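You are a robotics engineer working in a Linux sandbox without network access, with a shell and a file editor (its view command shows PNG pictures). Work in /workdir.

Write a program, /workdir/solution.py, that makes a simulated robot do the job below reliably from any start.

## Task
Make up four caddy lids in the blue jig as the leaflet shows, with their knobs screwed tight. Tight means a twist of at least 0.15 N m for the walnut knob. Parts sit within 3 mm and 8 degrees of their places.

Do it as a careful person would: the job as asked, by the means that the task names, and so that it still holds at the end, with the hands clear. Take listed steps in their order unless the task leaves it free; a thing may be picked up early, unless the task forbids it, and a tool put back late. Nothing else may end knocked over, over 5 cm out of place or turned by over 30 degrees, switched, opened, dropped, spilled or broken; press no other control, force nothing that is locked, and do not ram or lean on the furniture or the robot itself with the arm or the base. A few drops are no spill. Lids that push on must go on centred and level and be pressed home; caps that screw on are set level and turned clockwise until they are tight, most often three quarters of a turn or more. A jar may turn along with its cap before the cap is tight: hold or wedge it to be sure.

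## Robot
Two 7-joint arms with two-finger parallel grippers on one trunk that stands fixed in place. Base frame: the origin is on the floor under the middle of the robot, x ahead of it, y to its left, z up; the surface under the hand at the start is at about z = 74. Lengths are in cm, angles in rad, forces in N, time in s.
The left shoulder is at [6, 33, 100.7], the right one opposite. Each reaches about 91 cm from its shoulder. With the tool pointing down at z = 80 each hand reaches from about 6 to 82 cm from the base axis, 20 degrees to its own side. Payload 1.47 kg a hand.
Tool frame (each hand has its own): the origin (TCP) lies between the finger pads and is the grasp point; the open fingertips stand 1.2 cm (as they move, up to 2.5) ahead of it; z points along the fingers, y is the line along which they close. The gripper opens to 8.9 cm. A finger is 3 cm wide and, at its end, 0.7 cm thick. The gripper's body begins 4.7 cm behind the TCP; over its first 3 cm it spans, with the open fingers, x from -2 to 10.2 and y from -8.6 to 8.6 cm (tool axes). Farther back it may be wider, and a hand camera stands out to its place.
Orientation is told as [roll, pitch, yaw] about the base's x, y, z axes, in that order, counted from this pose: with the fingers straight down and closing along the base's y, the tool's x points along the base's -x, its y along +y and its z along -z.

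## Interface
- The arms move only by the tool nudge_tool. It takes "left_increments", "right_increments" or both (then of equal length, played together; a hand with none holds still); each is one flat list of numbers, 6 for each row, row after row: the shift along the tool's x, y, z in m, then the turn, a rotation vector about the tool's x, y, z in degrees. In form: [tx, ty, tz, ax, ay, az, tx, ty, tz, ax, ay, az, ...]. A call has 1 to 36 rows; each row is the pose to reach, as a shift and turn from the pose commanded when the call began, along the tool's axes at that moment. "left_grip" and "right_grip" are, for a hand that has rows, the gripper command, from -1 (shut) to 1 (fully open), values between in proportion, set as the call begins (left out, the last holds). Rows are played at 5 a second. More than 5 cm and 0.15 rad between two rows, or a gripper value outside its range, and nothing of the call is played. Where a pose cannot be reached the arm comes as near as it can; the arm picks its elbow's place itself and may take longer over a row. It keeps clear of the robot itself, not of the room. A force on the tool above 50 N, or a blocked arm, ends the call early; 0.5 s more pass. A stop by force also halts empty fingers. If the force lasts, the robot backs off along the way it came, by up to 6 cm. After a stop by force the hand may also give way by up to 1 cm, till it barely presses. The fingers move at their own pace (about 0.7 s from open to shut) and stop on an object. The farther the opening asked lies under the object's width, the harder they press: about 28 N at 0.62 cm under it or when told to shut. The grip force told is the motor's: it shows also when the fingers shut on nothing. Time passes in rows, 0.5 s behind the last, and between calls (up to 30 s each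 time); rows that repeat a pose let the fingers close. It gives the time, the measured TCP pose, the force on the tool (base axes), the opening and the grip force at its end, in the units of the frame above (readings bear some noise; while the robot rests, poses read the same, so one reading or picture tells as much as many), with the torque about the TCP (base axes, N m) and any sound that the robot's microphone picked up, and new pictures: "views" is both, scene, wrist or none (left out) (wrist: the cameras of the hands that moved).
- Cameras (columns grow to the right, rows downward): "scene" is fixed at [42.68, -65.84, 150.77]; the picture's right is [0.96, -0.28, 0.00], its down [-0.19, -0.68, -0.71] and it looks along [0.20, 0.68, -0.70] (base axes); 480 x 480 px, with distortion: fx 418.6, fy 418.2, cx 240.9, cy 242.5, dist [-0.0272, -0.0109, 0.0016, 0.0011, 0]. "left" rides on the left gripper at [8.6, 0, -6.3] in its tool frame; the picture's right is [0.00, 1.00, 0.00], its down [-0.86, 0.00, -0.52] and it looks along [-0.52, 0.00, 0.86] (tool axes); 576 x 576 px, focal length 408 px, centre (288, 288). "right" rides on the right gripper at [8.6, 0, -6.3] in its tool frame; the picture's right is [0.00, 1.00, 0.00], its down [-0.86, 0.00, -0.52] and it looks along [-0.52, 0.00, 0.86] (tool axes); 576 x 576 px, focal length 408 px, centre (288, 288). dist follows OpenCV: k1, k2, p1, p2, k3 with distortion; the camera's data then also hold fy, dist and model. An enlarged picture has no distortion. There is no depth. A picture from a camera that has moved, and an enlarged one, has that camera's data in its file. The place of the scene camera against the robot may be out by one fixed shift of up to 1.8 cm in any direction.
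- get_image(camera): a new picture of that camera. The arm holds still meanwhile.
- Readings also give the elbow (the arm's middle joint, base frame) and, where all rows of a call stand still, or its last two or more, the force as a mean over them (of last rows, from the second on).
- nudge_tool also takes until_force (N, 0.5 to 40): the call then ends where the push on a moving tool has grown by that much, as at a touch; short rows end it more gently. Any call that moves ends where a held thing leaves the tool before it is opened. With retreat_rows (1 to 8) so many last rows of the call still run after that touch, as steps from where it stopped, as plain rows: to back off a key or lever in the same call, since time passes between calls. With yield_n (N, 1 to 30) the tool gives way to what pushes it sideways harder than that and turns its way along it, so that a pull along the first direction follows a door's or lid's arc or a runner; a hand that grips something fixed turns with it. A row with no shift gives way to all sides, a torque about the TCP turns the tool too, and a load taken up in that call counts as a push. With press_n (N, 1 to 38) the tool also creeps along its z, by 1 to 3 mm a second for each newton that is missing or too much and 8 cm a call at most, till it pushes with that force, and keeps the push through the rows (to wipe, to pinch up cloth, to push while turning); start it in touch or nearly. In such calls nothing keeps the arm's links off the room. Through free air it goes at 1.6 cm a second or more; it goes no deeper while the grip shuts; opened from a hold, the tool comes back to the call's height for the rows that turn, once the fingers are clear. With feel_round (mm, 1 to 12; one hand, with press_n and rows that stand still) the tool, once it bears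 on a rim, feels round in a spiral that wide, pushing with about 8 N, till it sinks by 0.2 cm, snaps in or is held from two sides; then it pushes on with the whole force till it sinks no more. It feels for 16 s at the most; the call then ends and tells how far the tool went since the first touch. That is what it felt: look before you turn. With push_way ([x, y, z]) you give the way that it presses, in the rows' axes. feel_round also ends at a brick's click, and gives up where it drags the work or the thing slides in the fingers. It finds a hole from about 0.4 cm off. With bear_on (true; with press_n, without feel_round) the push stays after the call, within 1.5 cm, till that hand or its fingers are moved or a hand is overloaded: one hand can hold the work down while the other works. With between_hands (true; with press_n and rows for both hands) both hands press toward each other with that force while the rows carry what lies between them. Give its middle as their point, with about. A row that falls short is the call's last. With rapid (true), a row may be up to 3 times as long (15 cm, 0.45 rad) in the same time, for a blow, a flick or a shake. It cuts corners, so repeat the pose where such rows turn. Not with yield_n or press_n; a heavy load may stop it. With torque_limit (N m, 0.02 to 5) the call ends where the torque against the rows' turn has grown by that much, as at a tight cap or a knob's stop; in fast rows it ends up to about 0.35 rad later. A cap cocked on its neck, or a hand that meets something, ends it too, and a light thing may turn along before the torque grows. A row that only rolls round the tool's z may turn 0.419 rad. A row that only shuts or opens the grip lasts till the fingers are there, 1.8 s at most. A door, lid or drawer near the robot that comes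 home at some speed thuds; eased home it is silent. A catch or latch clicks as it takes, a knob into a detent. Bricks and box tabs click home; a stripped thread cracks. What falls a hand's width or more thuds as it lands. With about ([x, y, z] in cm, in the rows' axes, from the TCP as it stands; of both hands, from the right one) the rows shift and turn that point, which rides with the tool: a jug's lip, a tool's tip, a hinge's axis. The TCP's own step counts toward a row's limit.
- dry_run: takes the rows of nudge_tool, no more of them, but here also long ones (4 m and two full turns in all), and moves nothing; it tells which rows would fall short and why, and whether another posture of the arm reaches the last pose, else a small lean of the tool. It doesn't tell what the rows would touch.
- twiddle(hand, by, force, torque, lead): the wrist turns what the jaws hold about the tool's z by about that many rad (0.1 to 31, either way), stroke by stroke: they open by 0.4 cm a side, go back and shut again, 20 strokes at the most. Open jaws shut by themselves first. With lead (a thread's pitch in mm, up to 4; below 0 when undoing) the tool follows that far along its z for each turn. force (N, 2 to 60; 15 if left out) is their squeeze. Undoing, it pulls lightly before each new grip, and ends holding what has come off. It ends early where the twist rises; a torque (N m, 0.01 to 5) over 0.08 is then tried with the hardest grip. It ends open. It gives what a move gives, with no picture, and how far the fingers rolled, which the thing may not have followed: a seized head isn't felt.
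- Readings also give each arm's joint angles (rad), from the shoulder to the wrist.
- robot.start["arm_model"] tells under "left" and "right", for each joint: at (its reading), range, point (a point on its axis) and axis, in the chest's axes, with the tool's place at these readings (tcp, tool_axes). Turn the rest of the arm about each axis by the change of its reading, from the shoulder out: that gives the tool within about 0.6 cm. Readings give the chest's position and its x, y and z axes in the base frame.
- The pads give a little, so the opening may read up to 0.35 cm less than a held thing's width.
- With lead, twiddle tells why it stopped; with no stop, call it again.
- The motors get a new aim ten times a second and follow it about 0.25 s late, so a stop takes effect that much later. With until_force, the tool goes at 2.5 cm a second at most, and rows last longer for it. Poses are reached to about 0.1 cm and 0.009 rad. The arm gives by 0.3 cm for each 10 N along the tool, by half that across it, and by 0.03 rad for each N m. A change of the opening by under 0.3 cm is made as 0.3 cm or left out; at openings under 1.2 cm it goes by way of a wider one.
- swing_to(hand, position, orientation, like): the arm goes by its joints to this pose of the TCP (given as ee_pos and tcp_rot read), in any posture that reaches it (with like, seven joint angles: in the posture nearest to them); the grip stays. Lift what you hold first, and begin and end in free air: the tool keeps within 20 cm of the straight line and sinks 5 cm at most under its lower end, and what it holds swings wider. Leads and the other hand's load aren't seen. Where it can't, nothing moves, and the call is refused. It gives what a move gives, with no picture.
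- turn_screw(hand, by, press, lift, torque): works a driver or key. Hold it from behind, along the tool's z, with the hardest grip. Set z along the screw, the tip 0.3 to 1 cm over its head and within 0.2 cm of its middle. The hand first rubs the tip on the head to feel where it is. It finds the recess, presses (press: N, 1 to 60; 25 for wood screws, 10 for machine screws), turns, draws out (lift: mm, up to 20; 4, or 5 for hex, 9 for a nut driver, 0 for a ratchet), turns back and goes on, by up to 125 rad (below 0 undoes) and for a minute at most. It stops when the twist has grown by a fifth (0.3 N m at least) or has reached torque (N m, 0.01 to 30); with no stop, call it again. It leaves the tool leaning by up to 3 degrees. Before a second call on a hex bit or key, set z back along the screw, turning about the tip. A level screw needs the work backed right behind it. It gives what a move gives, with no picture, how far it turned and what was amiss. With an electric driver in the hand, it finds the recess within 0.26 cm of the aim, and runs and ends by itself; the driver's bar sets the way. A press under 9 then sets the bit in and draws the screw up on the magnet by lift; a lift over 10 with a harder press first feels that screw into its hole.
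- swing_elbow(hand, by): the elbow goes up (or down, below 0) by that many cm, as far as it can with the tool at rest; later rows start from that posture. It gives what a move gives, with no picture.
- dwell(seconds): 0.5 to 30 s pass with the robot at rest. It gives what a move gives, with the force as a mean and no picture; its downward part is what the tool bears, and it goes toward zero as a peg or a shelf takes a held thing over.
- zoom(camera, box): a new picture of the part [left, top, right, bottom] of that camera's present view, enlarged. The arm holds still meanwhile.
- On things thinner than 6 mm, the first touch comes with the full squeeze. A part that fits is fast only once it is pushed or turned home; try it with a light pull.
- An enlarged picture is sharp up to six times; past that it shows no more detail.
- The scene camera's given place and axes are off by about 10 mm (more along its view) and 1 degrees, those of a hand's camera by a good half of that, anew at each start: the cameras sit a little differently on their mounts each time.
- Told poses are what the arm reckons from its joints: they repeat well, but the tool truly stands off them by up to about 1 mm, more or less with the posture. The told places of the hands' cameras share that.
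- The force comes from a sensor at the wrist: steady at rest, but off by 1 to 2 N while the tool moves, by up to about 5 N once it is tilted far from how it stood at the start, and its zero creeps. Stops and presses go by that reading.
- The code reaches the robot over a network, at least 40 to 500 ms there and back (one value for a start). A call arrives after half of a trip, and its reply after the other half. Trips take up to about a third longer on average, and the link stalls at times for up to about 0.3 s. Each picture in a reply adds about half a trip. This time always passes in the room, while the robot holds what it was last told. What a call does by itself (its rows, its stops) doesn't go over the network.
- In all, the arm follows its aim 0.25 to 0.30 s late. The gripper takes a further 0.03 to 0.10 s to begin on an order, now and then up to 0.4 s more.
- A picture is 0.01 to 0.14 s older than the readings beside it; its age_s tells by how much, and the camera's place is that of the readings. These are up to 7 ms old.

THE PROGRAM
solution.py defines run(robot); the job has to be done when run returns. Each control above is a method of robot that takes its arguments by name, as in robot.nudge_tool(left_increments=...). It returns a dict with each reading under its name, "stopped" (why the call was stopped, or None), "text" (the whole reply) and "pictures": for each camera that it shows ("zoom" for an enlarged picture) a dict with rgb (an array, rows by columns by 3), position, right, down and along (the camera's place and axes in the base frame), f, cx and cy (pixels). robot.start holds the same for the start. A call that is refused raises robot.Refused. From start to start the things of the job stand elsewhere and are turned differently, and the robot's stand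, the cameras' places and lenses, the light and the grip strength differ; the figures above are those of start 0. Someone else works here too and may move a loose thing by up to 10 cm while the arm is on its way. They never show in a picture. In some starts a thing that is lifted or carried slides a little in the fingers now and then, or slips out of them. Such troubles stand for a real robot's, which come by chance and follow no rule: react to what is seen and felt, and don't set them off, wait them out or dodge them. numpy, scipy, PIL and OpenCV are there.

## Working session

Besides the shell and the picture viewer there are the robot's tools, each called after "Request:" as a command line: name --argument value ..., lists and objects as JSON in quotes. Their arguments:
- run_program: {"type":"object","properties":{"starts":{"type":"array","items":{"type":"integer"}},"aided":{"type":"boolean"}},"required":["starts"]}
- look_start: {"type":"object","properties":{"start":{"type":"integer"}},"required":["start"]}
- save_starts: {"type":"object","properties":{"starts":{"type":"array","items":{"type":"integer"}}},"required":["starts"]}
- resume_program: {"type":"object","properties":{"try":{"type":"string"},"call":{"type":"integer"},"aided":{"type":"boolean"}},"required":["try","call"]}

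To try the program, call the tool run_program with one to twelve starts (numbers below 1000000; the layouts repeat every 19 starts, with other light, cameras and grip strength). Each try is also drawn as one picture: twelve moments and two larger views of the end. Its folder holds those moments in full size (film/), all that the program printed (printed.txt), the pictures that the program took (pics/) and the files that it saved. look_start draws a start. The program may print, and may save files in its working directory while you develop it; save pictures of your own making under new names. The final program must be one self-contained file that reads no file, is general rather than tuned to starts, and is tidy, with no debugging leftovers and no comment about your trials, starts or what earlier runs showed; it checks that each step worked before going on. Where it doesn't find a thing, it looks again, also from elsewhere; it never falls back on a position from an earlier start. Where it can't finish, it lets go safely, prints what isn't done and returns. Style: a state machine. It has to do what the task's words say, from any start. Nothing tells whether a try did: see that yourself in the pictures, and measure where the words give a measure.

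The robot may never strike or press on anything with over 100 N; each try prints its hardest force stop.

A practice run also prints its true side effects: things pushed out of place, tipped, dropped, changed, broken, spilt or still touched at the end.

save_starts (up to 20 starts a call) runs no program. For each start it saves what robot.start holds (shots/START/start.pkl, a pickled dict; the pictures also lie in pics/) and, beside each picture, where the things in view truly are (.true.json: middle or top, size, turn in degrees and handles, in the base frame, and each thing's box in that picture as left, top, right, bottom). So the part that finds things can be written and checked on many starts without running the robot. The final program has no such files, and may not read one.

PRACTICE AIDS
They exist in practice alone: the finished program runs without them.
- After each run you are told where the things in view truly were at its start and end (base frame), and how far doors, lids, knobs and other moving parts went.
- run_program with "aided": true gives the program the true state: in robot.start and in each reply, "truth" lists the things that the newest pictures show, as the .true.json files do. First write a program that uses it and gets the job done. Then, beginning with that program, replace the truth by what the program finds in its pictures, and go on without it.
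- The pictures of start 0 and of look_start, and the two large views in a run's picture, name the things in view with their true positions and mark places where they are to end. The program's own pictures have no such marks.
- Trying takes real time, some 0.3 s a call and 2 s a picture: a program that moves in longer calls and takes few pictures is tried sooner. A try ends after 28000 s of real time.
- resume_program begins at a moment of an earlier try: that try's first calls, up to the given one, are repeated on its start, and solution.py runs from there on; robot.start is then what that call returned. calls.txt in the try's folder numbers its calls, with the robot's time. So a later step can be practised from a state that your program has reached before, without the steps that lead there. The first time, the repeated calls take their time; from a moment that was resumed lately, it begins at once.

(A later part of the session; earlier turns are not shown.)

```bash
cd /workdir; cat runs/010_start0/trace.txt | cut -c1-200 | tail -120
```

```text
           find_seated top [ 0.01 -0.   -0.05] [-0.4   0.23 -0.22] 0.97
   343 #217-218 check 
   343 #218-218 choose top [ 59.53 -37.92  73.96] right pitch 6 swing 214>217 pocket 2
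   346 #218-221 approach [ 59.4  -37.98  73.94] q [ 0.05  0.3  -0.12  2.05 -0.04  0.71  0.65]
   352 #221-224 take w 5.59 f 27.8 held [-0.14  0.    2.58]
   358 #224-227 carry 
           find_held top [ 0.12 -0.04 -0.04] [-0.05  0.02  0.64] 0.98
           find_seated seal [0.11 0.08 0.02] [ 0.08  0.02 -0.36] 0.96
   358 #227-228 align held [-0.26 -0.04  2.61] [-0.05  0.02  0.64] seat [0.11 0.08 0.02]
   365 #228-230 insert h -0.05 off [0.02 0.03] F [-0.5  0.4  0.7] q [ 0.62  1.06  0.12  0.94 -0.19  1.07  0.76]
   368 #230-232 release 
           find_seated top [-0.03 -0.07 -0.07] [-0.38  0.08 -0.04] 0.97
   368 #232-233 check 
   368 #233-233 choose top [82.64 -2.48 73.98] right pitch 30 swing 167>207 pocket 1
   372 #233-236 approach [82.85 -2.87 73.87] q [ 0.13  0.97  0.34  1.21 -0.22  0.5  -0.19]
   378 #236-239 take w 5.59 f 28.1 held [-1.02  0.    2.61]
   382 #239-242 carry 
           find_held top [-0.12  0.04  0.04] [0.41 0.57 0.18] 0.98
           find_seated seal [ 0.01 -0.09  0.02] [ 0.09 -0.13 -0.03] 0.95
   382 #242-243 align held [-0.9   0.04  2.64] [0.41 0.57 0.18] seat [ 0.01 -0.09  0.02]
   389 #243-245 insert h -0.08 off [ 0.08 -0.02] F [-2.  -0.1  4.3] q [ 0.64  0.91 -0.17  1.38 -0.29  0.42  0.79]
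   393 #245-247 release 
           find_seated top [ 0.01 -0.09 -0.12] [-0.21  0.03  0.24] 0.88
   393 #247-248 check 
   393 #248-248 choose knob [64.85 -9.87 74.02] right pitch 0 swing 81>90 pocket 3
   401 #248-251 approach [ 65.   -10.08  74.07] q [-0.    0.74  0.52  1.42 -0.39  1.09 -1.5 ]
   407 #251-254 take w 2.55 f 27.5 held [0.   0.   3.02]
   411 #254-257 carry 
           find_held knob [-0.03 -0.02  0.12] [ 0.1  -0.11 -0.  ] 0.79
           find_seated top [ 0.05  0.05 -0.04] [ 0.15  0.02 -0.12] 0.93
   411 #257-258 align held [ 0.03 -0.02  2.9 ] [ 0.1  -0.11 -0.  ] seat [ 0.05  0.05 -0.04]
   415 #258-260 insert h 0.16 off [-0.    0.02] F [-0.7 -0.1  0. ] q [ 0.23  0.91  0.49  1.23 -0.43  1.1  -1.36]
   422 #260-265 start_thread 
   485 #265-289 screw 
   493 #289-297 tighten {3: np.float64(0.19084969016133058)}
   496 #297-299 release 
           find_seated knob [-0.1   0.02  0.15] [-0.3  1.7  0. ] 0.91
   496 #299-300 check 
   496 #300-300 choose knob [54.84 -4.28 73.99] left pitch 0 swing 292>277 pocket 2
   513 #300-307 approach [54.83 -4.3  74.01] q [ 0.66  0.6  -0.01  1.55  0.    0.99  1.95]
   518 #307-310 take w 2.6 f 27.7 held [0.   0.   3.02]
   522 #310-313 carry 
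           find_held knob [-0.24 -0.09  0.07] [ 0.03  0.37 -0.  ] 0.84
           find_seated top [ 0.04 -0.   -0.06] [ 0.14 -0.06 -0.37] 0.92
   522 #313-314 align held [ 0.24 -0.09  2.95] [ 0.03  0.37 -0.  ] seat [ 0.04 -0.   -0.06]
   526 #314-316 insert h 0.29 off [-0.05  0.04] F [ 0.4  0.2 -0.5] q [ 0.42  0.65 -0.06  1.58  0.06  0.92  1.65]
   532 #316-320 start_thread 
   532 #320-320 retry 
   542 #320-325 carry 
           find_held knob [ 0.04 -0.09 -0.03] [-0.05  2.1   0.  ] 0.78
           find_seated top [ 0.02 -0.06 -0.01] [-0.06 -0.01 -0.65] 0.19
   542 #325-326 align held [ 0.19 -0.18  2.98] [-0.02  2.48  0.  ] seat [0. 0. 0.]
   545 #326-328 insert h 0.71 off [0.05 0.04] F [ 0.5  0.4 -0.3] q [0.32 0.64 0.04 1.57 0.01 0.93 1.67]
   545 #328-328 retry 
   548 #328-331 carry 
           find_held knob [-0.01  0.13  0.  ] [-0.03  0.01  0.  ] 0.82
           find_seated top [ 0.13 -0.04 -0.01] [-0.06 -0.02 -1.56] 0.24
   548 #331-332 align held [ 0.2  -0.05  2.98] [-0.05  2.49  0.  ] seat [0. 0. 0.]
   551 #332-334 insert h 0.73 off [ 0.04 -0.01] F [ 0.3  0.1 -0.1] q [0.32 0.63 0.04 1.59 0.03 0.91 1.66]
   551 #334-334 retry 
   553 #334-337 carry 
           find_held knob [ 0.02 -0.13 -0.01] [0.06 0.13 0.  ] 0.80
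           find_seated top [ 0.1  -0.02 -0.02] [ 0.   -0.01 -1.14] 0.17
   553 #337-338 align held [ 0.17 -0.18  2.99] [0.   2.62 0.  ] seat [0. 0. 0.]
   556 #338-340 insert h 0.68 off [-0.06 -0.03] F [0.3 0.  0. ] q [0.33 0.64 0.04 1.58 0.02 0.93 1.66]
   !! retry the knob does not go in
   556 #340-340 retry 
   556 #340-340 recover 
   560 #340-343 carry 
           find_held knob [0.05 0.09 0.07] [-0.03 -2.08 -0.  ] 0.85
   560 #343-344 align held [ 0.12 -0.09  2.92] [-0.02  0.53  0.  ] seat [0. 0. 0.]
   563 #344-346 insert h 2.68 off [0.34 0.  ] F [-0.5  0.6  1.9] q [ 0.19  0.41 -0.03  2.04  0.03  0.7   1.45]
   566 #346-348 release 
   566 #348-349 check 
   566 #349-349 choose knob [ 55.83 -10.    74.06] left pitch 0 swing 311>322 pocket 2
   572 #349-352 approach [55.77 -9.8  73.99] q [ 0.68  0.77  0.04  1.26 -0.03  1.11  2.29]
   577 #352-355 take w 2.55 f 27.8 held [0.   0.   3.02]
   582 #355-358 carry 
           find_held knob [-0.2   0.01  0.02] [0.12 0.14 0.  ] 0.87
           find_seated top [ 0.27 -0.13 -0.02] [-0.01 -0.16  0.23] 0.51
   582 #358-359 align held [0.2  0.01 3.  ] [0.12 0.14 0.  ] seat [ 0.27 -0.13 -0.02]
   586 #359-361 insert h -0.42 off [ 0.04 -0.04] F [ 0.4  0.4 -0.4] q [ 0.44  0.67 -0.09  1.56  0.07  0.92  2.43]
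   592 #361-365 start_thread 
   592 #365-365 retry 
   604 #365-370 carry 
           find_held knob [-0.01 -0.04 -0.02] [-0.02 -0.09 -0.  ] 0.85
           find_seated top [ 0.29 -0.13 -0.01] [-0.01 -0.21  0.15] 0.56
   604 #370-371 align held [ 0.22 -0.03  3.02] [ 0.1   0.05 -0.  ] seat [ 0.29 -0.13 -0.01]
   608 #371-373 insert h -0.41 off [-0.03 -0.01] F [ 0.6  0.2 -0.4] q [ 0.37  0.67 -0.    1.56  0.01  0.91  2.47]
   614 #373-377 start_thread 
   614 #377-377 retry 
   626 #377-382 carry 
           find_held knob [0.04 0.03 0.03] [-0.01 -0.16 -0.  ] 0.79
           find_seated top [ 0.27 -0.12  0.02] [-0.   -0.18  0.13] 0.48
   626 #382-383 align held [ 0.18 -0.01  2.99] [ 0.08 -0.1  -0.  ] seat [ 0.27 -0.12  0.02]
   630 #383-385 insert h -0.50 off [0.   0.02] F [ 0.2  0.4 -0.8] q [ 0.39  0.67 -0.03  1.57  0.02  0.91  2.45]
   636 #385-389 start_thread 
   636 #389-389 retry 
   647 #389-394 carry 
           find_held knob [-0.03 -0.03 -0.02] [ 0.05  0.1  -0.  ] 0.85
           find_seated top [ 0.26 -0.13  0.  ] [-0.04 -0.18  0.15] 0.52
   647 #394-395 align held [ 0.21 -0.03  3.  ] [ 0.14 -0.01 -0.  ] seat [ 0.26 -0.12  0.  ]
   651 #395-397 insert h -0.41 off [-0.07  0.02] F [ 0.2  0.3 -0.6] q [ 0.38  0.67 -0.01  1.57  0.01  0.91  2.47]
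   657 #397-401 start_thread 
   !! retry the knob does not go in
   657 #401-401 retry 
   657 #401-401 recover 
   !! carry the left hand did not arrive: the arm fell short
   669 #401-406 carry 
   669 #406-406 recover 
   !! carry the left hand did not arrive: the arm fell short
   673 #406-409 carry 
   673 #409-409 recover 
   !! carry the left hand did not arrive: the arm fell short
   677 #409-412 carry 
   677 #412-412 recover 
   !! carry the left hand did not arrive: the arm fell short
   681 #412-415 carry 
   !! finish the left hand did not arrive: the arm fell short
   685 #415-417 finish 
```

```bash
cd /workdir; cat runs/010_start7/trace.txt | cut -c1-180 | tail -50; echo ------; cat runs/010_start23/trace.txt | cut -c1-180 | tail -60; ls runs/010_start7; cat dev/calls.py dev/pic.py
```

```text
   306 #189-191 release 
           find_seated seal [-0.15  0.01  0.12] [-0.18  0.47 -0.06] 1.00
   306 #191-192 check 
   306 #192-192 choose 
   317 #192-197 search 
   317 #197-197 choose 
   321 #197-200 search 
   321 #200-200 choose 
   324 #200-203 search 
   324 #203-203 choose 
   327 #203-206 search 
   327 #206-206 choose 
   335 #206-211 search 
   335 #211-211 choose 
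   338 #211-214 search 
   338 #214-214 choose 
   344 #214-219 search 
   344 #219-219 choose 
   346 #219-222 search 
   346 #222-222 choose 
   349 #222-225 search 
   349 #225-225 choose 
   357 #225-230 search 
   357 #230-230 choose 
   360 #230-233 search 
   360 #233-233 choose 
   367 #233-238 search 
   367 #238-238 choose 
   372 #238-241 search 
   372 #241-241 choose 
   375 #241-244 search 
   375 #244-244 choose 
   378 #244-247 search 
   378 #247-247 choose 
   386 #247-252 search 
   386 #252-252 choose 
   389 #252-255 search 
   389 #255-255 choose 
   396 #255-260 search 
   396 #260-260 choose 
   399 #260-263 search 
   399 #263-263 choose 
   402 #263-266 search 
   402 #266-266 choose 
   411 #266-271 search 
   411 #271-271 choose 
   413 #271-274 search 
   413 #274-274 choose 
   413 #274-274 search 
   417 #274-276 finish 
------
   222 #123-125 release 
           find_seated core [ 0.04  0.   -0.03] [0.2  0.23 1.27] 0.91
   222 #125-126 check 
   222 #126-126 choose core [73.51 13.68 73.98] left pitch 0 swing 134>111 pocket 0
   226 #126-129 approach [73.57 13.7  74.02] q [ 0.33  1.01 -0.11  0.84  0.1   1.29 -0.84]
   232 #129-132 take w 4.41 f 28.0 held [0.  0.  3.2]
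   236 #132-135 carry 
           find_held core [ 0.08 -0.02 -0.02] [-0.1   0.1   0.04] 0.89
   236 #135-136 align held [-0.08 -0.02  3.22] [-0.1   0.1   0.04] seat [ 0.02 -0.01  0.  ]
   242 #136-138 insert h 0.05 off [ 0.05 -0.02] F [0.5 0.1 0.5] q [ 0.4   0.69 -0.04  1.61  0.03  0.84 -1.22]
   245 #138-140 release 
           find_seated core [-0.01 -0.07  0.02] [-0.46  0.1  -0.15] 0.90
   245 #140-141 check 
   245 #141-141 choose 
   249 #141-144 search 
   249 #144-144 choose 
   257 #144-149 search 
   257 #149-149 choose 
   261 #149-152 search 
   261 #152-152 choose 
   270 #152-157 search 
   270 #157-157 choose 
   274 #157-160 search 
   274 #160-160 choose 
   278 #160-163 search 
   278 #163-163 choose 
   285 #163-168 search 
   285 #168-168 choose 
   289 #168-171 search 
   289 #171-171 choose 
   299 #171-176 search 
   299 #176-176 choose 
   303 #176-179 search 
   303 #179-179 choose 
   307 #179-182 search 
   307 #182-182 choose 
   312 #182-185 search 
   312 #185-185 choose 
   320 #185-190 search 
   320 #190-190 choose 
   323 #190-193 search 
   323 #193-193 choose 
   333 #193-198 search 
   333 #198-198 choose 
   337 #198-201 search 
   337 #201-201 choose 
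   341 #201-204 search 
   341 #204-204 choose 
   349 #204-209 search 
   349 #209-209 choose 
   353 #209-212 search 
   353 #212-212 choose 
   362 #212-217 search 
   362 #217-217 choose 
   366 #217-220 search 
   366 #220-220 choose 
   371 #220-223 search 
   371 #223-223 choose 
   371 #223-223 search 
   375 #223-225 finish 
calls.txt
film
film.png
log.pkl
pics
printed.txt
solution.py
trace.txt
import pickle,sys,numpy as np
st,log=pickle.load(open(f'/workdir/runs/{sys.argv[1]}/log.pkl','rb'))
for i in range(int(sys.argv[2]),min(len(log),int(sys.argv[3]))):
    n,k,r=log[i]
    if isinstance(r,str): print(i,n,'REFUSED',r[:200]);continue
    s='left' if any('left' in str(a) for a in (*k,k.get('hand'),k.get('camera'))) else 'right'
    if n=='dry_run': print(i,n,r['text'][:int(sys.argv[4]) if len(sys.argv)>4 else 60].replace('\n',' '));continue
    if n=='get_image': print(i,n);continue
    rows=np.reshape(k.get(s+'_increments',[0]*6),(-1,6));l=rows[-1]*[100,100,100,1,1,1]
    print(i,round(r['time_s']),s[0],n[:5],len(rows),l.round(1).tolist(),{a[:9]:np.round(b,2).tolist() for a,b in k.items() if 'incr' not in a and a not in('hand','like','push_way','position','orientation')},r[s+'_ee_pos'],round(np.degrees(r[s+'_tcp_rot'][2])),'F',r[s+'_force'],'M',r[s+'_moment'][2],'w',r[s+'_width'],r[s+'_grip_force'],(r['stopped'] or '')[:int(sys.argv[4]) if len(sys.argv)>4 else 70])
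import pickle,sys,numpy as np,cv2
# pic.py run:idx run:idx ... -> tmp/a.png
ims=[];L={}
for a in sys.argv[1:]:
    r,ii=a.split(':')
    L[r]=L.get(r) or pickle.load(open(f'/workdir/runs/{r}/log.pkl','rb'))[1]
    for i in map(int,ii.split(',')):
        while L[r][i][0]!='get_image': i+=1
        p=list(L[r][i][2]['pictures'].values())[0];im=cv2.imdecode(p['rgb'],1)[...,::-1]
        im=np.ascontiguousarray((255*(im/255)**.75).astype(np.uint8));cv2.putText(im,f'{r} {i}',(5,20),0,.6,(0,255,255),2);ims.append(im)
n=min(3,len(ims));ims+=[ims[0]*0]*(-len(ims)%n)
cv2.imwrite('/workdir/tmp/a.png',np.vstack([np.hstack(ims[i:i+n]) for i in range(0,len(ims),n)]))
```

```bash
cd /workdir; grep -n -B6 -A14 '!!' runs/010_start7/trace.txt | cut -c1-170 | head -90; echo ------; grep -n -B6 -A12 '!!' runs/010_start23/trace.txt | cut -c1-170 | head -110
```

```text
10-    87 #60-62 insert h 0.03 off [0.05 0.01] F [0.1 0.5 0.3] q [ 0.77  0.8  -0.2   1.43  0.18  0.92 -1.05]
11-    90 #62-64 release 
12-           find_seated core [-0.01 -0.04 -0.01] [-0.58 -0.05 -0.14] 0.88
13-    90 #64-65 check 
14-    90 #65-65 choose core [56.43 33.71 73.98] left pitch 0 swing 296>312 pocket 3
15-    98 #65-70 approach [56.55 33.69 74.  ] q [-0.01  0.26 -0.01  2.07  0.    0.81  2.03]
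16:   !! take the core is not in the left hand
17-   104 #70-73 take w 2.8 f 0.1 held [0.  0.  3.2]
18-   107 #73-75 recover 
19-   116 #75-80 search 
20-   116 #80-80 choose core [62.48 31.32 73.98] left pitch 0 swing 114>132 pocket 3
21-   121 #80-83 approach [62.49 31.41 74.01] q [ 0.03  0.44  0.    1.8  -0.01  0.91 -1.15]
22-   127 #83-86 take w 4.4 f 27.8 held [0.  0.  3.2]
23-   133 #86-89 carry 
24-           find_held core [-0.08 -0.   -0.04] [ 0.21  0.25 -0.07] 0.96
25-   133 #89-90 align held [ 0.08 -0.    3.24] [ 0.21  0.25 -0.07] seat [0.04 0.02 0.01]
26-   138 #90-92 insert h -0.01 off [-0.   -0.06] F [0.3 0.1 0.4] q [ 0.64  1.08  0.19  0.93 -0.19  1.15 -0.77]
27-   141 #92-94 release 
28-           find_seated core [-0.05 -0.06  0.01] [-0.48  0.16 -0.01] 0.90
29-   141 #94-95 check 
30-   141 #95-95 choose core [47.98 -8.89 73.98] right pitch 0 swing 262>287 pocket 1
--
58-   228 #141-143 release 
59-           find_seated seal [-0.12 -0.01  0.12] [0.83 0.49 0.21] 0.99
60-   228 #143-144 check 
61-   228 #144-144 choose seal [70.44 21.88 75.49] left pitch 0 swing 198>222 pocket 3
62-   232 #144-147 approach [70.4  21.83 75.53] q [ 0.46  0.81 -0.45  1.27  0.35  1.15  0.13]
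63-   239 #147-150 take w 5.08 f 18.0 held [0.   0.   1.89]
64:   !! carry the left hand did not arrive: stopped in row 13 (left hand): the held thing left the tool; the commanded pose is now the measured one
65-   244 #150-153 carry 
66-   246 #153-155 recover 
67-   255 #155-160 search 
68-   255 #160-160 choose seal [71.69 12.93 75.54] left pitch 0 swing 205>132 pocket 3
69-   264 #160-165 approach [71.71 12.92 75.56] q [ 0.62  1.01 -0.66  0.99  0.56  1.3   0.21]
70-   270 #165-168 take w 5.08 f 17.6 held [-0.05  0.    1.89]
71-   275 #168-171 carry 
72-           find_held seal [ 0.09 -0.05 -0.01] [-0.14  0.    0.2 ] 0.94
73-           find_seated core [ 0.08 -0.04  0.  ] [ 0.01 -0.07 -0.07] 0.90
74-   275 #171-172 align held [-0.14 -0.05  1.9 ] [-0.14  0.    0.2 ] seat [ 0.08 -0.04  0.  ]
75-   281 #172-174 insert h 0.05 off [0.01 0.02] F [0.1 0.1 0.9] q [ 0.89  1.1  -0.33  0.92  0.32  1.17 -0.97]
76-   284 #174-176 release 
77-           find_seated seal [-0.01  0.    0.07] [-0.39  0.02 -0.36] 0.94
78-   284 #176-177 check 
------
3-    78 #27-52 calibrate [-0.43  0.05  1.34] [-0.01 -0.39 -0.18] [58.02  6.05 74.84] [4, 4, 4, 4]
4-    78 #52-52 choose core [72.77 26.84 73.99] left pitch 0 swing 89>119 pocket 1
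5-    84 #52-55 approach [72.78 26.89 74.02] q [ 0.18  0.83 -0.14  1.17  0.11  1.16 -1.65]
6-    90 #55-58 take w 4.41 f 27.5 held [0.  0.  3.2]
7-    95 #58-61 carry 
8-           find_held core [ 0.16 -0.01  0.04] [ -0.01 -21.49  -0.38] 0.40
9:   !! align the core does not lie properly in the fingers
10-    95 #61-62 align 
11-    95 #62-62 recover 
12-   100 #62-64 carry 
13-           find_held core [ 0.19  0.02 -0.54] [-0.79 -6.64  1.57] 0.38
14-   100 #64-65 align held [0.  0.  3.2] [0. 0. 0.] seat [0. 0. 0.]
15-   104 #65-67 insert h 1.16 off [ 0.06 -0.02] F [0.6 0.2 0.1] q [ 0.3   0.04 -0.32  2.62  0.02  0.48 -1.61]
16-   107 #67-69 release 
17-   107 #69-70 check 
18-   107 #70-70 choose core [42.21 33.75 73.99] left pitch 0 swing 88>124 pocket 3
19-   111 #70-73 approach [42.19 33.79 74.03] q [ 0.28 -0.19 -0.31  2.6  -0.08  0.71 -1.54]
20-   118 #73-76 take w 4.41 f 27.7 held [0.  0.  3.2]
21:   !! carry the left hand did not arrive: stopped in row 6 (left hand): the held thing left the tool; the commanded pose is now the measured one
22-   122 #76-79 carry 
23-   125 #79-81 recover 
24-   128 #81-84 search 
25-   128 #84-84 choose core [53.35 44.44 74.01] left pitch 0 swing 59>115 pocket 2
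26-   134 #84-87 approach [53.43 44.47 74.03] q [ 0.15  0.22 -0.4   2.13  0.12  0.81 -2.2 ]
27-   141 #87-90 take w 4.41 f 27.8 held [0.  0.  3.2]
28-   147 #90-93 carry 
29-           find_held core [ 0.    0.01 -0.04] [ 0.    0.15 -0.07] 0.95
30-   147 #93-94 align held [-0.    0.01  3.24] [ 0.    0.15 -0.07] seat [ 0.01 -0.    0.03]
31-   153 #94-96 insert h -0.02 off [-0.    0.04] F [0.4 0.2 0. ] q [ 0.64  0.45 -0.2   2.03  0.14  0.67 -1.23]
32-   156 #96-98 release 
33-           find_seated core [ 0.   -0.06 -0.06] [-0.56  0.05 -0.12] 0.89
34-   156 #98-99 check 
35-   156 #99-99 choose core [37.7  26.2  74.04] left pitch 0 swing 173>209 pocket 1
36-   161 #99-102 approach [37.7  26.2  74.04] q [ 0.5  -0.32 -0.3   2.72 -0.14  0.74 -0.02]
37:   !! take the core is not in the left hand
38-   167 #102-105 take w 2.8 f 0.2 held [0.  0.  3.2]
39-   171 #105-107 recover 
40-   176 #107-110 search 
41-   176 #110-110 choose core [43.66 32.85 73.97] left pitch 0 swing 162>214 pocket 3
42-   183 #110-113 approach [43.68 32.86 74.01] q [ 0.56 -0.14 -0.56  2.54 -0.12  0.73 -0.22]
43-   190 #113-116 take w 4.41 f 28.0 held [0.  0.  3.2]
44-   195 #116-119 carry 
45-           find_held core [ 0.02 -0.09 -0.02] [-0.26  0.06  0.12] 0.96
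46-   195 #119-120 align held [-0.02 -0.09  3.22] [-0.26  0.06  0.12] seat [-0.01  0.01  0.03]
47-   218 #120-123 insert h -0.07 off [-0.08  0.03] F [ 1.3 -5.9  3. ] q [ 0.85  0.59 -0.29  1.82  0.25  0.76  0.45]
48-   222 #123-125 release 
49-           find_seated core [ 0.04  0.   -0.03] [0.2  0.23 1.27] 0.91
```

View /workdir/runs/010_start7/film.png

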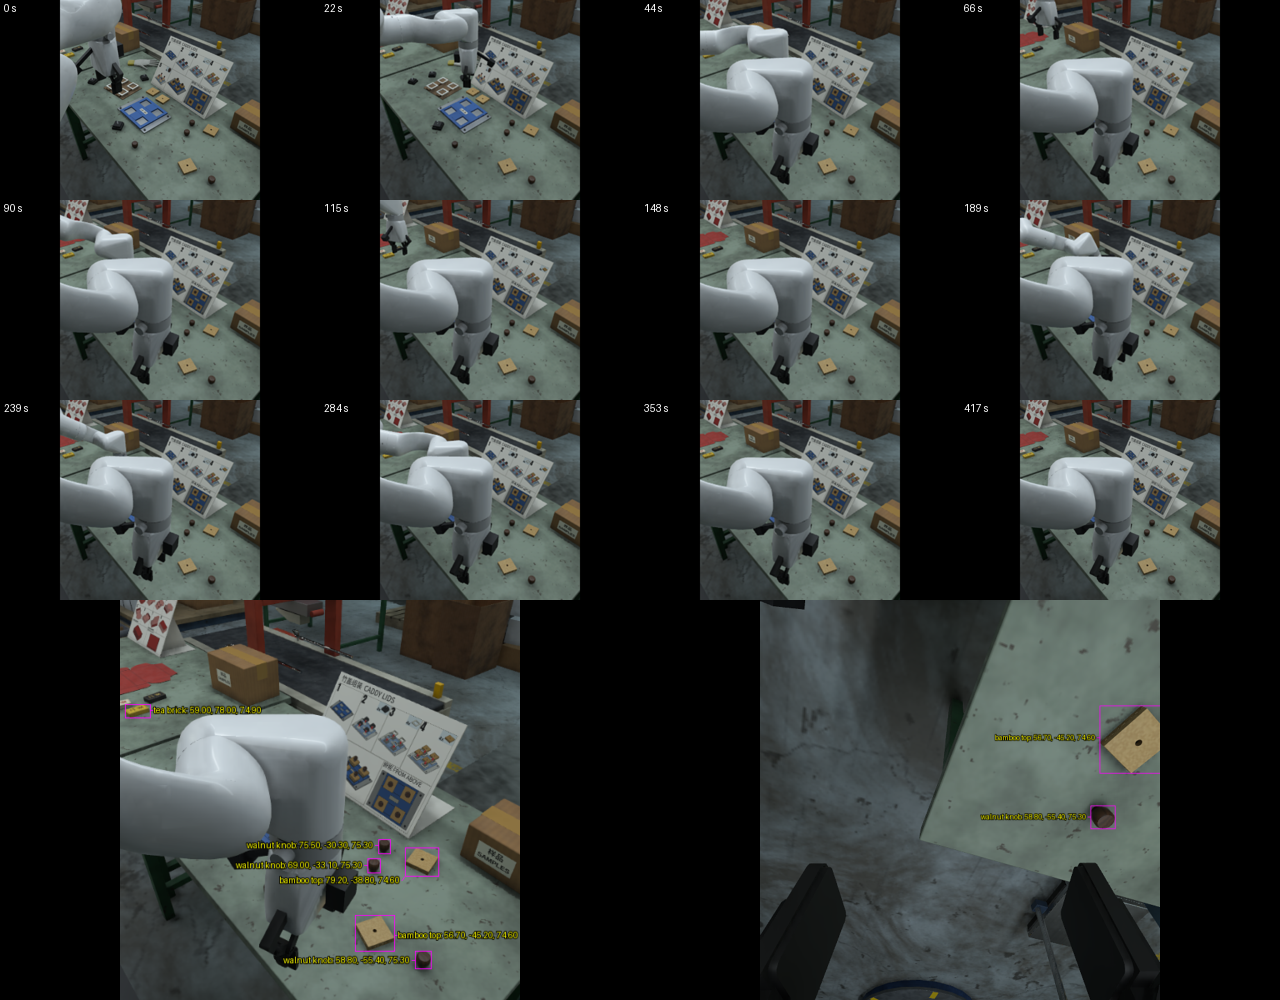

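View /workdir/runs/010_start23/film.png

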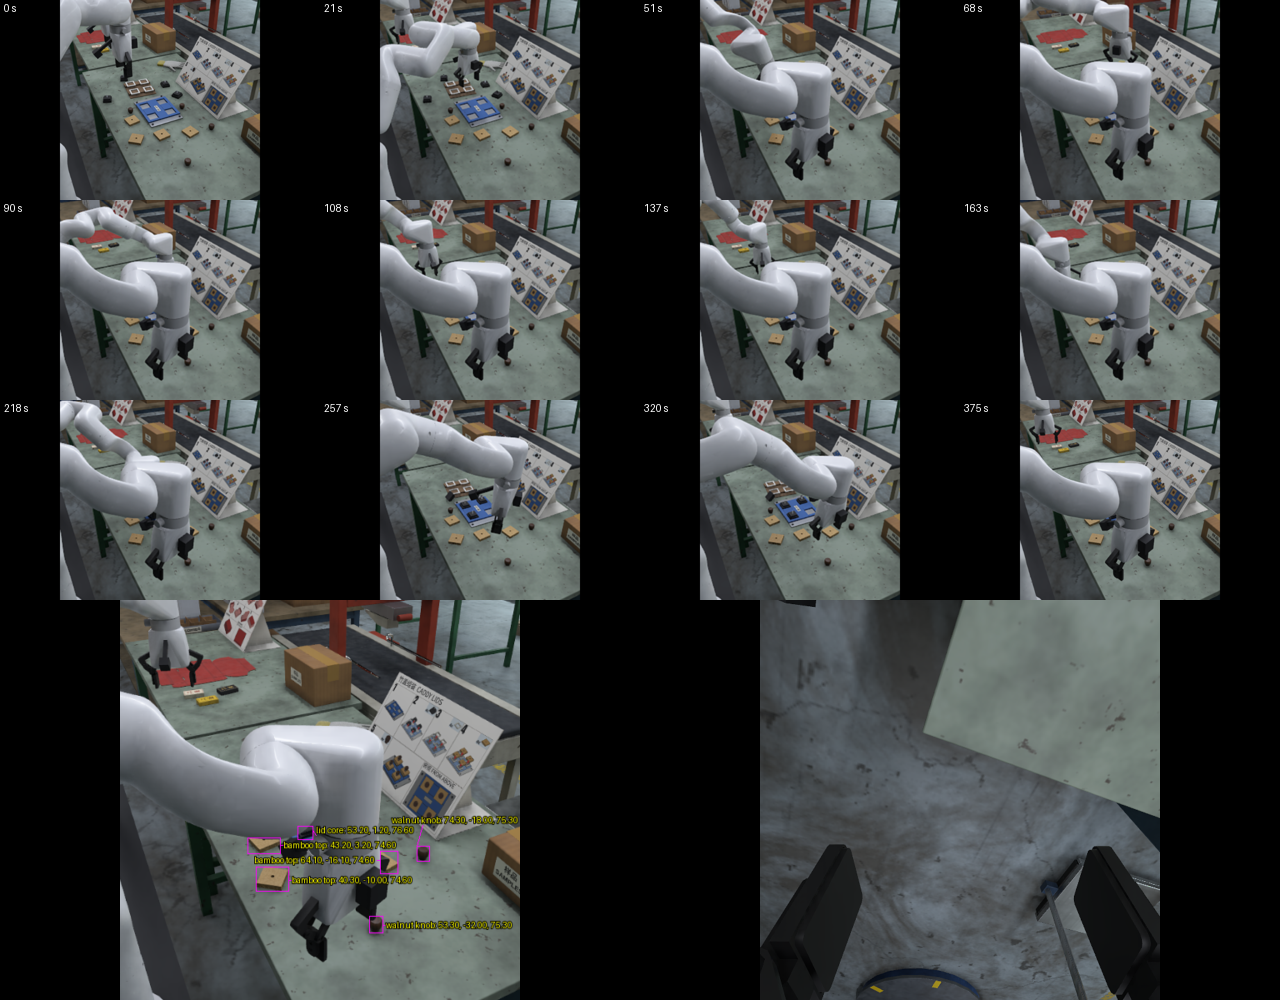

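```bash
cd /workdir; python dev/pic.py 010_start7:155,192 010_start23:61,64,81,107; python dev/calls.py 010_start7 150 155 200; python dev/calls.py 010_start23 55 62 100;  python dev/calls.py 010_start23 76 81 200; python dev/calls.py 010_start23 120 124 300
```

```text
150 240 l nudge 4 [-0.0, 0.0, -4.5, 0.0, 0.0, 0.0] {} [70.35, 21.93, 81.84] -172 F [0.1, 0.0, -0.4] M 0.01 w 5.08 17.1 
151 dry_run every row is in reach
152 244 l nudge 13 [-17.1, 33.5, -2.1, 0.1, 0.0, 8.2] {} [59.04, -11.62, 83.95] -179 F [-0.2, 0.1, 0.2] M 0.01 w 4.4 0.2 stopped in row 13 (left hand): the held thing left the tool; the commanded pose is now the measured one
153 245 l nudge 2 [0.0, 0.0, 0.0, 0.0, 0.0, 0.0] {'left_grip': 0.42} [59.0, -11.63, 83.89] -180 F [-0.1, -0.1, -0.1] M 0.01 w 6.29 0.1 
154 246 l nudge 2 [0.0, -0.0, -2.1, 0.0, 0.0, 0.0] {} [59.06, -11.65, 86.03] -180 F [0.2, 0.0, -0.1] M -0.01 w 6.29 0.0 
55 86 l nudge 3 [-0.0, -0.0, 4.4, 0.0, 0.0, -0.0] {'left_grip': 0.35} [72.77, 26.9, 80.7] 83 F [0.3, 0.0, 0.3] M 0.0 w 5.98 0.1 
56 88 l nudge 8 [0.0, -0.0, 3.5, -0.0, 0.0, -0.0] {'until_for': 7} [72.77, 26.88, 77.16] 83 F [0.2, 0.2, -0.1] M 0.0 w 5.98 0.0 
57 90 l nudge 2 [0.0, 0.0, 0.0, 0.0, 0.0, 0.0] {'left_grip': -0.37} [72.8, 26.88, 77.2] 83 F [0.3, 0.4, 0.6] M 0.0 w 4.41 27.5 
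58 92 l nudge 5 [-0.0, 0.0, -5.2, 0.0, 0.0, 0.0] {} [72.77, 26.91, 82.37] 83 F [0.3, 0.0, -0.6] M 0.0 w 4.41 27.9 
59 dry_run every row is in reach
60 95 l nudge 10 [26.6, 6.9, -2.7, 0.0, 0.1, -6.8] {} [62.86, 1.25, 85.12] 90 F [0.2, -0.1, -0.5] M 0.0 w 4.09 27.8 
61 get_image
76 119 l nudge 5 [0.0, -0.0, -5.2, 0.0, 0.0, 0.0] {} [42.18, 33.81, 82.42] 90 F [0.1, 0.2, -0.4] M -0.01 w 4.41 28.3 
77 dry_run every row is in reach
78 122 l nudge 12 [32.5, -11.2, -2.5, -0.1, -0.1, -0.5] {} [47.53, 18.08, 83.64] 90 F [0.3, 0.6, -0.3] M 0.0 w 2.76 0.1 stopped in row 6 (left hand): the held thing left the tool; the commanded pose is now the measured one
79 123 l nudge 2 [0.0, 0.0, 0.0, 0.0, 0.0, 0.0] {'left_grip': 0.26} [47.52, 18.06, 83.64] 90 F [0.3, 0.4, -0.2] M 0.0 w 5.56 0.0 
80 125 l nudge 2 [0.0, -0.0, -2.4, 0.0, 0.0, 0.0] {} [47.5, 18.07, 86.05] 90 F [0.4, 0.2, 0.0] M 0.0 w 5.56 0.2 
120 197 l nudge 5 [-0.0, 0.1, 5.7, -0.3, -0.1, 0.1] {} [53.21, 1.12, 79.32] -180 F [0.5, -0.1, -0.1] M 0.01 w 4.41 28.4 
121 200 l nudge 12 [0.0, -0.0, 1.7, 0.0, 0.0, 0.0] {'until_for': 6} [53.19, 1.16, 78.43] -180 F [0.5, 0.5, -0.4] M -0.01 w 4.41 28.4 stopped in row 10 (left hand): the force on the tool changed by as much as was asked; the commanded pose now lies on the row's line, as far along as the tool got
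122 218 l nudge 3 [0.0, 0.0, 0.0, 0.0, 0.0, 0.0] {'press_n': 8, 'feel_roun': 4} [53.15, 1.21, 78.02] -179 F [1.3, -5.9, 3.0] M -0.3 w 4.41 27.4 
123 220 l nudge 2 [0.0, 0.0, 0.0, 0.0, 0.0, 0.0] {'left_grip': 0.26} [53.16, 1.2, 78.03] -179 F [0.6, 0.0, -0.3] M 0.0 w 5.6 0.0 
```

View /workdir/tmp/a.png

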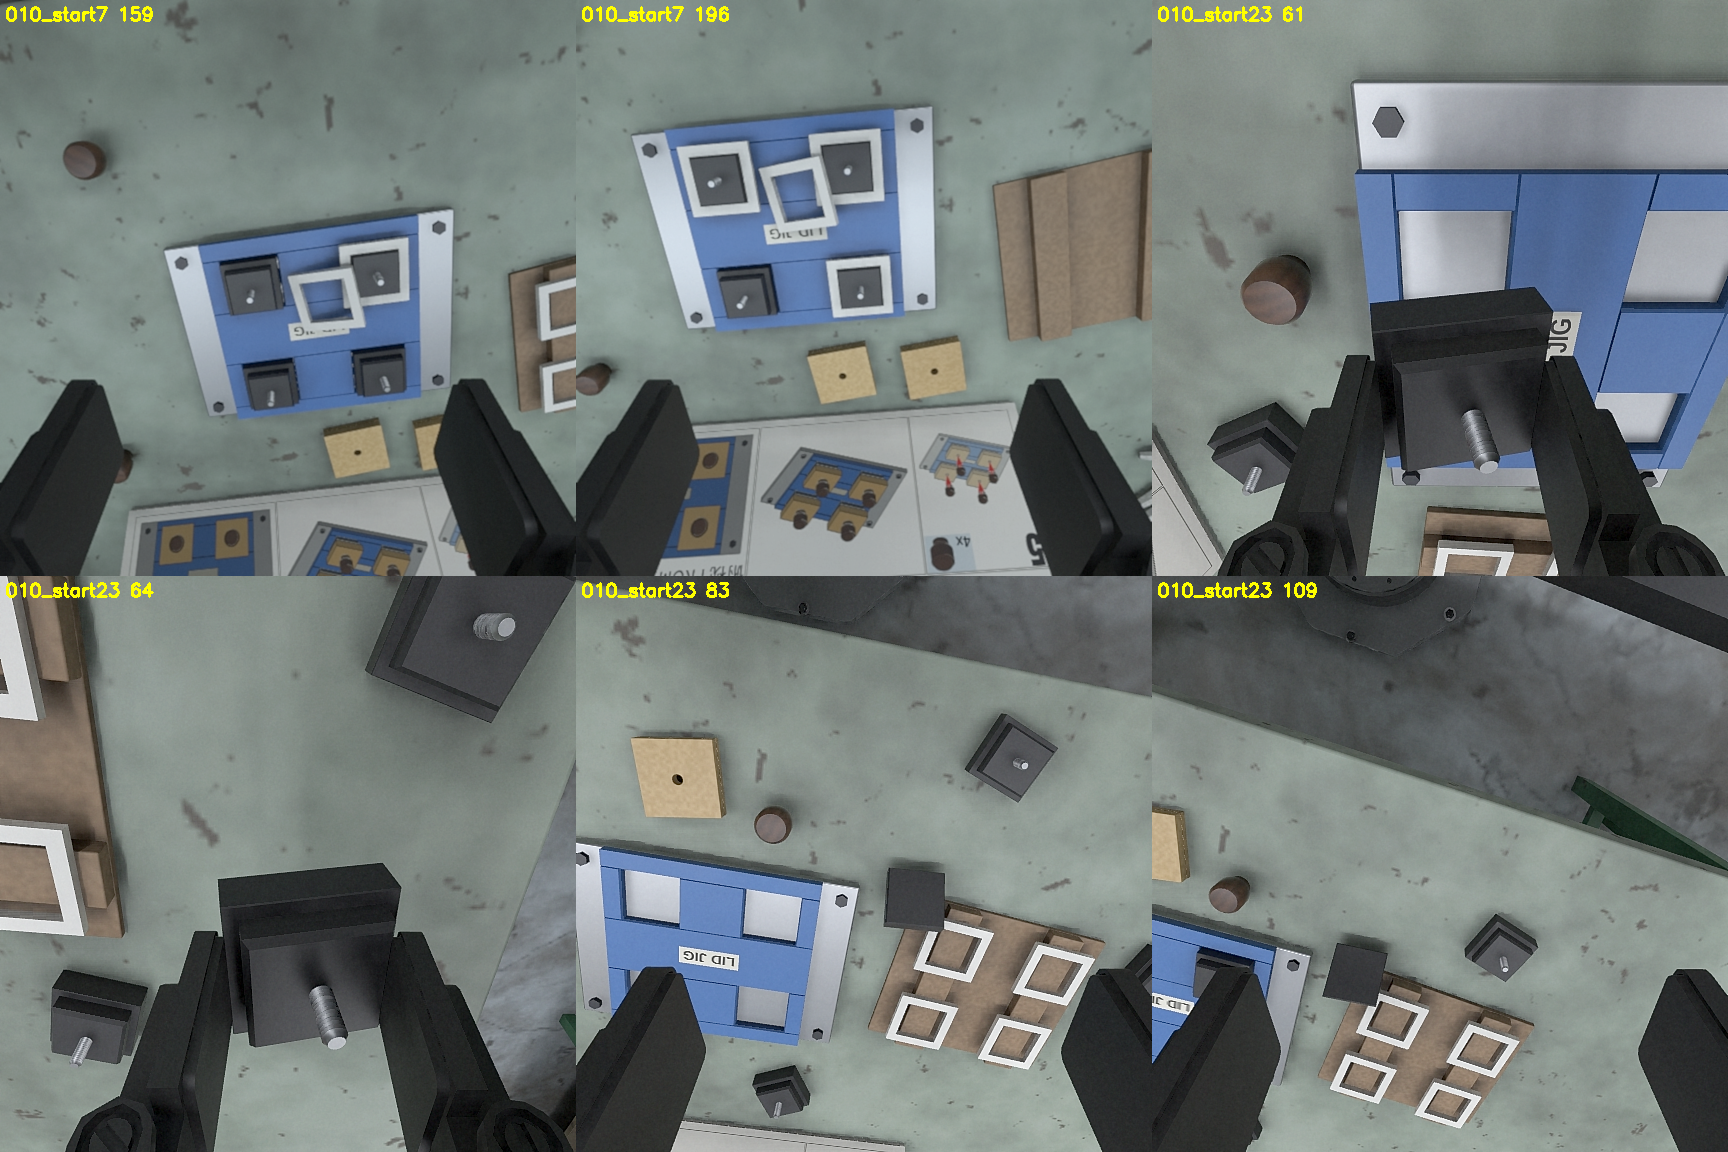

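```bash
cd /workdir; python dev/pic.py 010_start0:263,313,319,325,348,364; python dev/calls.py 010_start0 258 266 100; python dev/calls.py 010_start0 314 328 200;  python dev/calls.py 010_start0 397 417 250
```

```text
258 412 r nudge 3 [-0.0, 0.1, 2.9, 0.1, 0.1, -0.0] {} [63.25, 1.23, 82.07] -59 F [0.0, 0.4, -0.2] M 0.01 w 2.55 27.8 
259 415 r nudge 8 [-0.0, -0.0, 1.2, 0.1, -0.0, -0.0] {'until_for': 3} [63.21, 1.24, 81.44] -59 F [-0.7, -0.1, 0.0] M 0.02 w 2.55 28.5 stopped in row 7 (right hand): the force on the tool changed by as much as was asked; the commanded 
260 416 r nudge 1 [-0.0, -0.0, 0.1, 0.0, 0.0, 0.0] {} [63.21, 1.24, 81.43] -59 F [-1.1, -0.4, 1.4] M 0.02 w 2.55 27.6 
261 419 r nudge 11 [0.0, -0.0, 0.1, 0.2, 0.6, -119.4] {'torque_li': 0.1} [63.22, 1.25, 81.39] 60 F [-1.7, 1.1, 2.6] M 0.03 w 2.55 27.7 
262 420 r nudge 4 [0.0, 0.0, -0.4, 0.0, 0.0, 0.0] {} [63.19, 1.28, 81.7] 60 F [-0.5, 0.3, -0.7] M 0.01 w 2.55 27.5 
263 get_image
264 422 r nudge 3 [0.0, -0.0, 0.4, 0.0, -0.0, 0.0] {} [63.22, 1.26, 81.39] 60 F [-0.4, 0.2, -0.2] M 0.01 w 2.55 27.9 
265 424 r nudge 2 [0.0, 0.0, 0.0, 0.0, 0.0, 0.0] {'right_gri': -0.15} [63.23, 1.28, 81.29] 60 F [-0.1, 0.5, -0.2] M 0.01 w 3.8 0.0 
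314 524 l nudge 3 [-0.2, 0.1, 2.8, -0.0, -0.4, 0.0] {} [63.08, 10.65, 82.07] -105 F [0.2, -0.1, 0.1] M 0.0 w 2.6 28.1 
315 526 l nudge 8 [0.0, 0.0, 1.2, -0.0, 0.0, 0.0] {'until_for': 3} [63.1, 10.74, 81.58] -105 F [0.4, 0.2, -0.5] M 0.01 w 2.6 27.7 stopped in row 5 (left hand): the force on the tool changed by as much as was asked; the commanded pose now lies on the row's line, as far along as the tool got
316 527 l nudge 1 [0.0, 0.0, 0.1, 0.0, 0.0, 0.0] {} [63.12, 10.74, 81.62] -105 F [0.4, 0.1, -0.7] M 0.01 w 2.6 27.4 
317 530 l nudge 11 [0.3, 0.1, 0.1, -1.0, -0.3, -113.6] {'torque_li': 0.1} [63.3, 10.89, 81.49] 9 F [0.3, -1.6, -0.3] M 0.03 w 2.6 28.1 
318 532 l nudge 4 [-0.0, -0.0, -0.4, 0.0, 0.0, 0.0] {} [63.35, 11.03, 81.97] 9 F [0.5, -0.4, 0.1] M -0.01 w 2.6 27.9 
319 get_image
320 533 l nudge 3 [-0.0, -0.0, -3.2, 0.0, 0.0, 0.0] {} [63.25, 10.94, 85.1] 9 F [0.2, 0.3, -0.4] M 0.01 w 2.6 27.7 
321 dry_run left hand would fall short: row 25, 26, 27, 28, 29, 30, 31, 32, 33, 34 (row 25: joint 7 at its end (1 is at the shoulder); short by 0.0 cm and 2.042 rad; another posture of the arm reaches the last po
322 535 l nudge 3 [0.5, 0.4, -11.9, 0.0, 0.0, 0.0] {} [62.52, 11.15, 97.0] 9 F [0.4, 0.3, -1.3] M 0.01 w 2.6 27.7 
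323 540 l swing 1 [0, 0, 0, 0, 0, 0] {} [62.38, 11.23, 97.05] -105 F [0.4, 0.3, -0.8] M 0.01 w 2.6 28.0 
324 542 l nudge 5 [-0.1, 0.7, 12.1, 0.1, 0.2, 0.1] {} [63.06, 10.93, 84.83] -105 F [0.1, 0.3, -0.6] M 0.01 w 2.6 28.1 
325 get_image
326 544 l nudge 3 [-0.1, 0.2, 2.7, -0.0, -2.5, -0.0] {} [63.11, 10.84, 82.13] -105 F [0.4, 0.4, -1.1] M 0.01 w 2.6 27.9 
327 545 l nudge 8 [0.1, 0.0, 1.2, -0.0, -0.1, -0.0] {'until_for': 3} [63.27, 10.84, 82.09] -105 F [0.5, 0.4, -0.3] M 0.01 w 2.6 28.4 stopped in row 4 (left hand): the force on the tool changed by as much as was asked; the commanded pose now lies on the row's line, as far along as the tool got
397 652 l nudge 1 [-0.0, 0.0, 0.1, 0.0, 0.0, 0.0] {} [63.5, 10.63, 80.89] -59 F [0.5, 0.4, -0.6] M 0.0 w 2.55 28.4 
398 656 l nudge 13 [0.2, 0.2, 0.1, 0.0, -0.2, -67.8] {'torque_li': 0.1} [63.54, 10.93, 80.86] 9 F [0.5, 0.4, -0.8] M 0.0 w 2.55 28.1 
399 657 l nudge 4 [0.0, -0.0, -0.4, 0.0, 0.0, 0.0] {} [63.52, 10.93, 81.29] 9 F [0.2, 0.4, -0.9] M 0.0 w 2.55 27.7 
400 get_image
401 659 l nudge 4 [-0.0, -0.0, -3.8, 0.0, 0.0, 0.0] {} [63.5, 10.97, 85.12] 9 F [0.4, 0.3, -0.7] M 0.0 w 2.55 27.8 
402 dry_run left hand would fall short: row 13, 14, 15, 16, 17, 18, 19, 20, 21 (row 13: joint 7 at its end (1 is at the shoulder); short by 0.2 cm and 1.92 rad; another posture of the arm reaches the last pose)
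403 661 l nudge 3 [1.1, 0.6, -11.9, 0.0, 0.0, 0.0] {} [62.29, 11.39, 97.02] 9 F [0.2, 0.4, -1.1] M 0.01 w 2.55 27.8 
404 667 l swing 1 [0, 0, 0, 0, 0, 0] {} [57.0, 24.85, 97.01] -60 F [0.1, 0.4, -0.8] M 0.01 w 2.55 28.0 
405 669 l nudge 6 [-0.0, -0.0, 16.5, 0.0, 0.1, 0.1] {} [57.5, 24.58, 82.15] -60 F [-3.3, 0.3, 25.4] M 0.01 w 2.55 27.6 
406 670 l nudge 3 [-0.0, 0.0, -3.0, 0.0, 0.0, 0.0] {} [57.05, 24.75, 83.41] -60 F [0.2, 0.5, -0.8] M 0.01 w 2.52 27.9 
407 dry_run every row is in reach
408 673 l nudge 8 [0.1, -0.0, 2.9, -0.0, -0.1, 44.9] {} [57.37, 24.72, 82.16] -105 F [-6.5, 1.0, 25.5] M 0.04 w 2.52 28.4 
409 674 l nudge 3 [0.0, 0.0, -3.0, 0.0, 0.0, 0.0] {} [57.01, 24.77, 83.5] -105 F [0.1, 0.1, -0.8] M 0.01 w 2.52 28.2 
410 dry_run every row is in reach
411 677 l nudge 8 [0.0, -0.0, 3.0, 0.2, 0.2, 45.0] {} [57.48, 24.81, 82.58] -150 F [-6.8, 2.0, 30.9] M 0.04 w 2.52 27.5 
412 678 l nudge 3 [0.0, -0.0, -2.5, 0.0, 0.0, 0.0] {} [57.03, 24.86, 83.11] -150 F [0.3, 0.1, -0.8] M 0.01 w 2.52 28.0 
413 dry_run every row is in reach
414 681 l nudge 8 [-0.1, 0.0, 2.6, -0.1, 0.0, 45.1] {} [57.37, 24.72, 82.13] 165 F [-6.1, 1.7, 25.6] M 0.02 w 2.52 28.1 
415 dry_run every row is in reach
416 685 l nudge 16 [-27.1, -18.9, -18.1, -0.6, -0.2, 95.1] {} [35.71, 50.04, 98.68] 70 F [0.4, 0.4, -0.8] M 0.0 w 2.52 27.5 
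```

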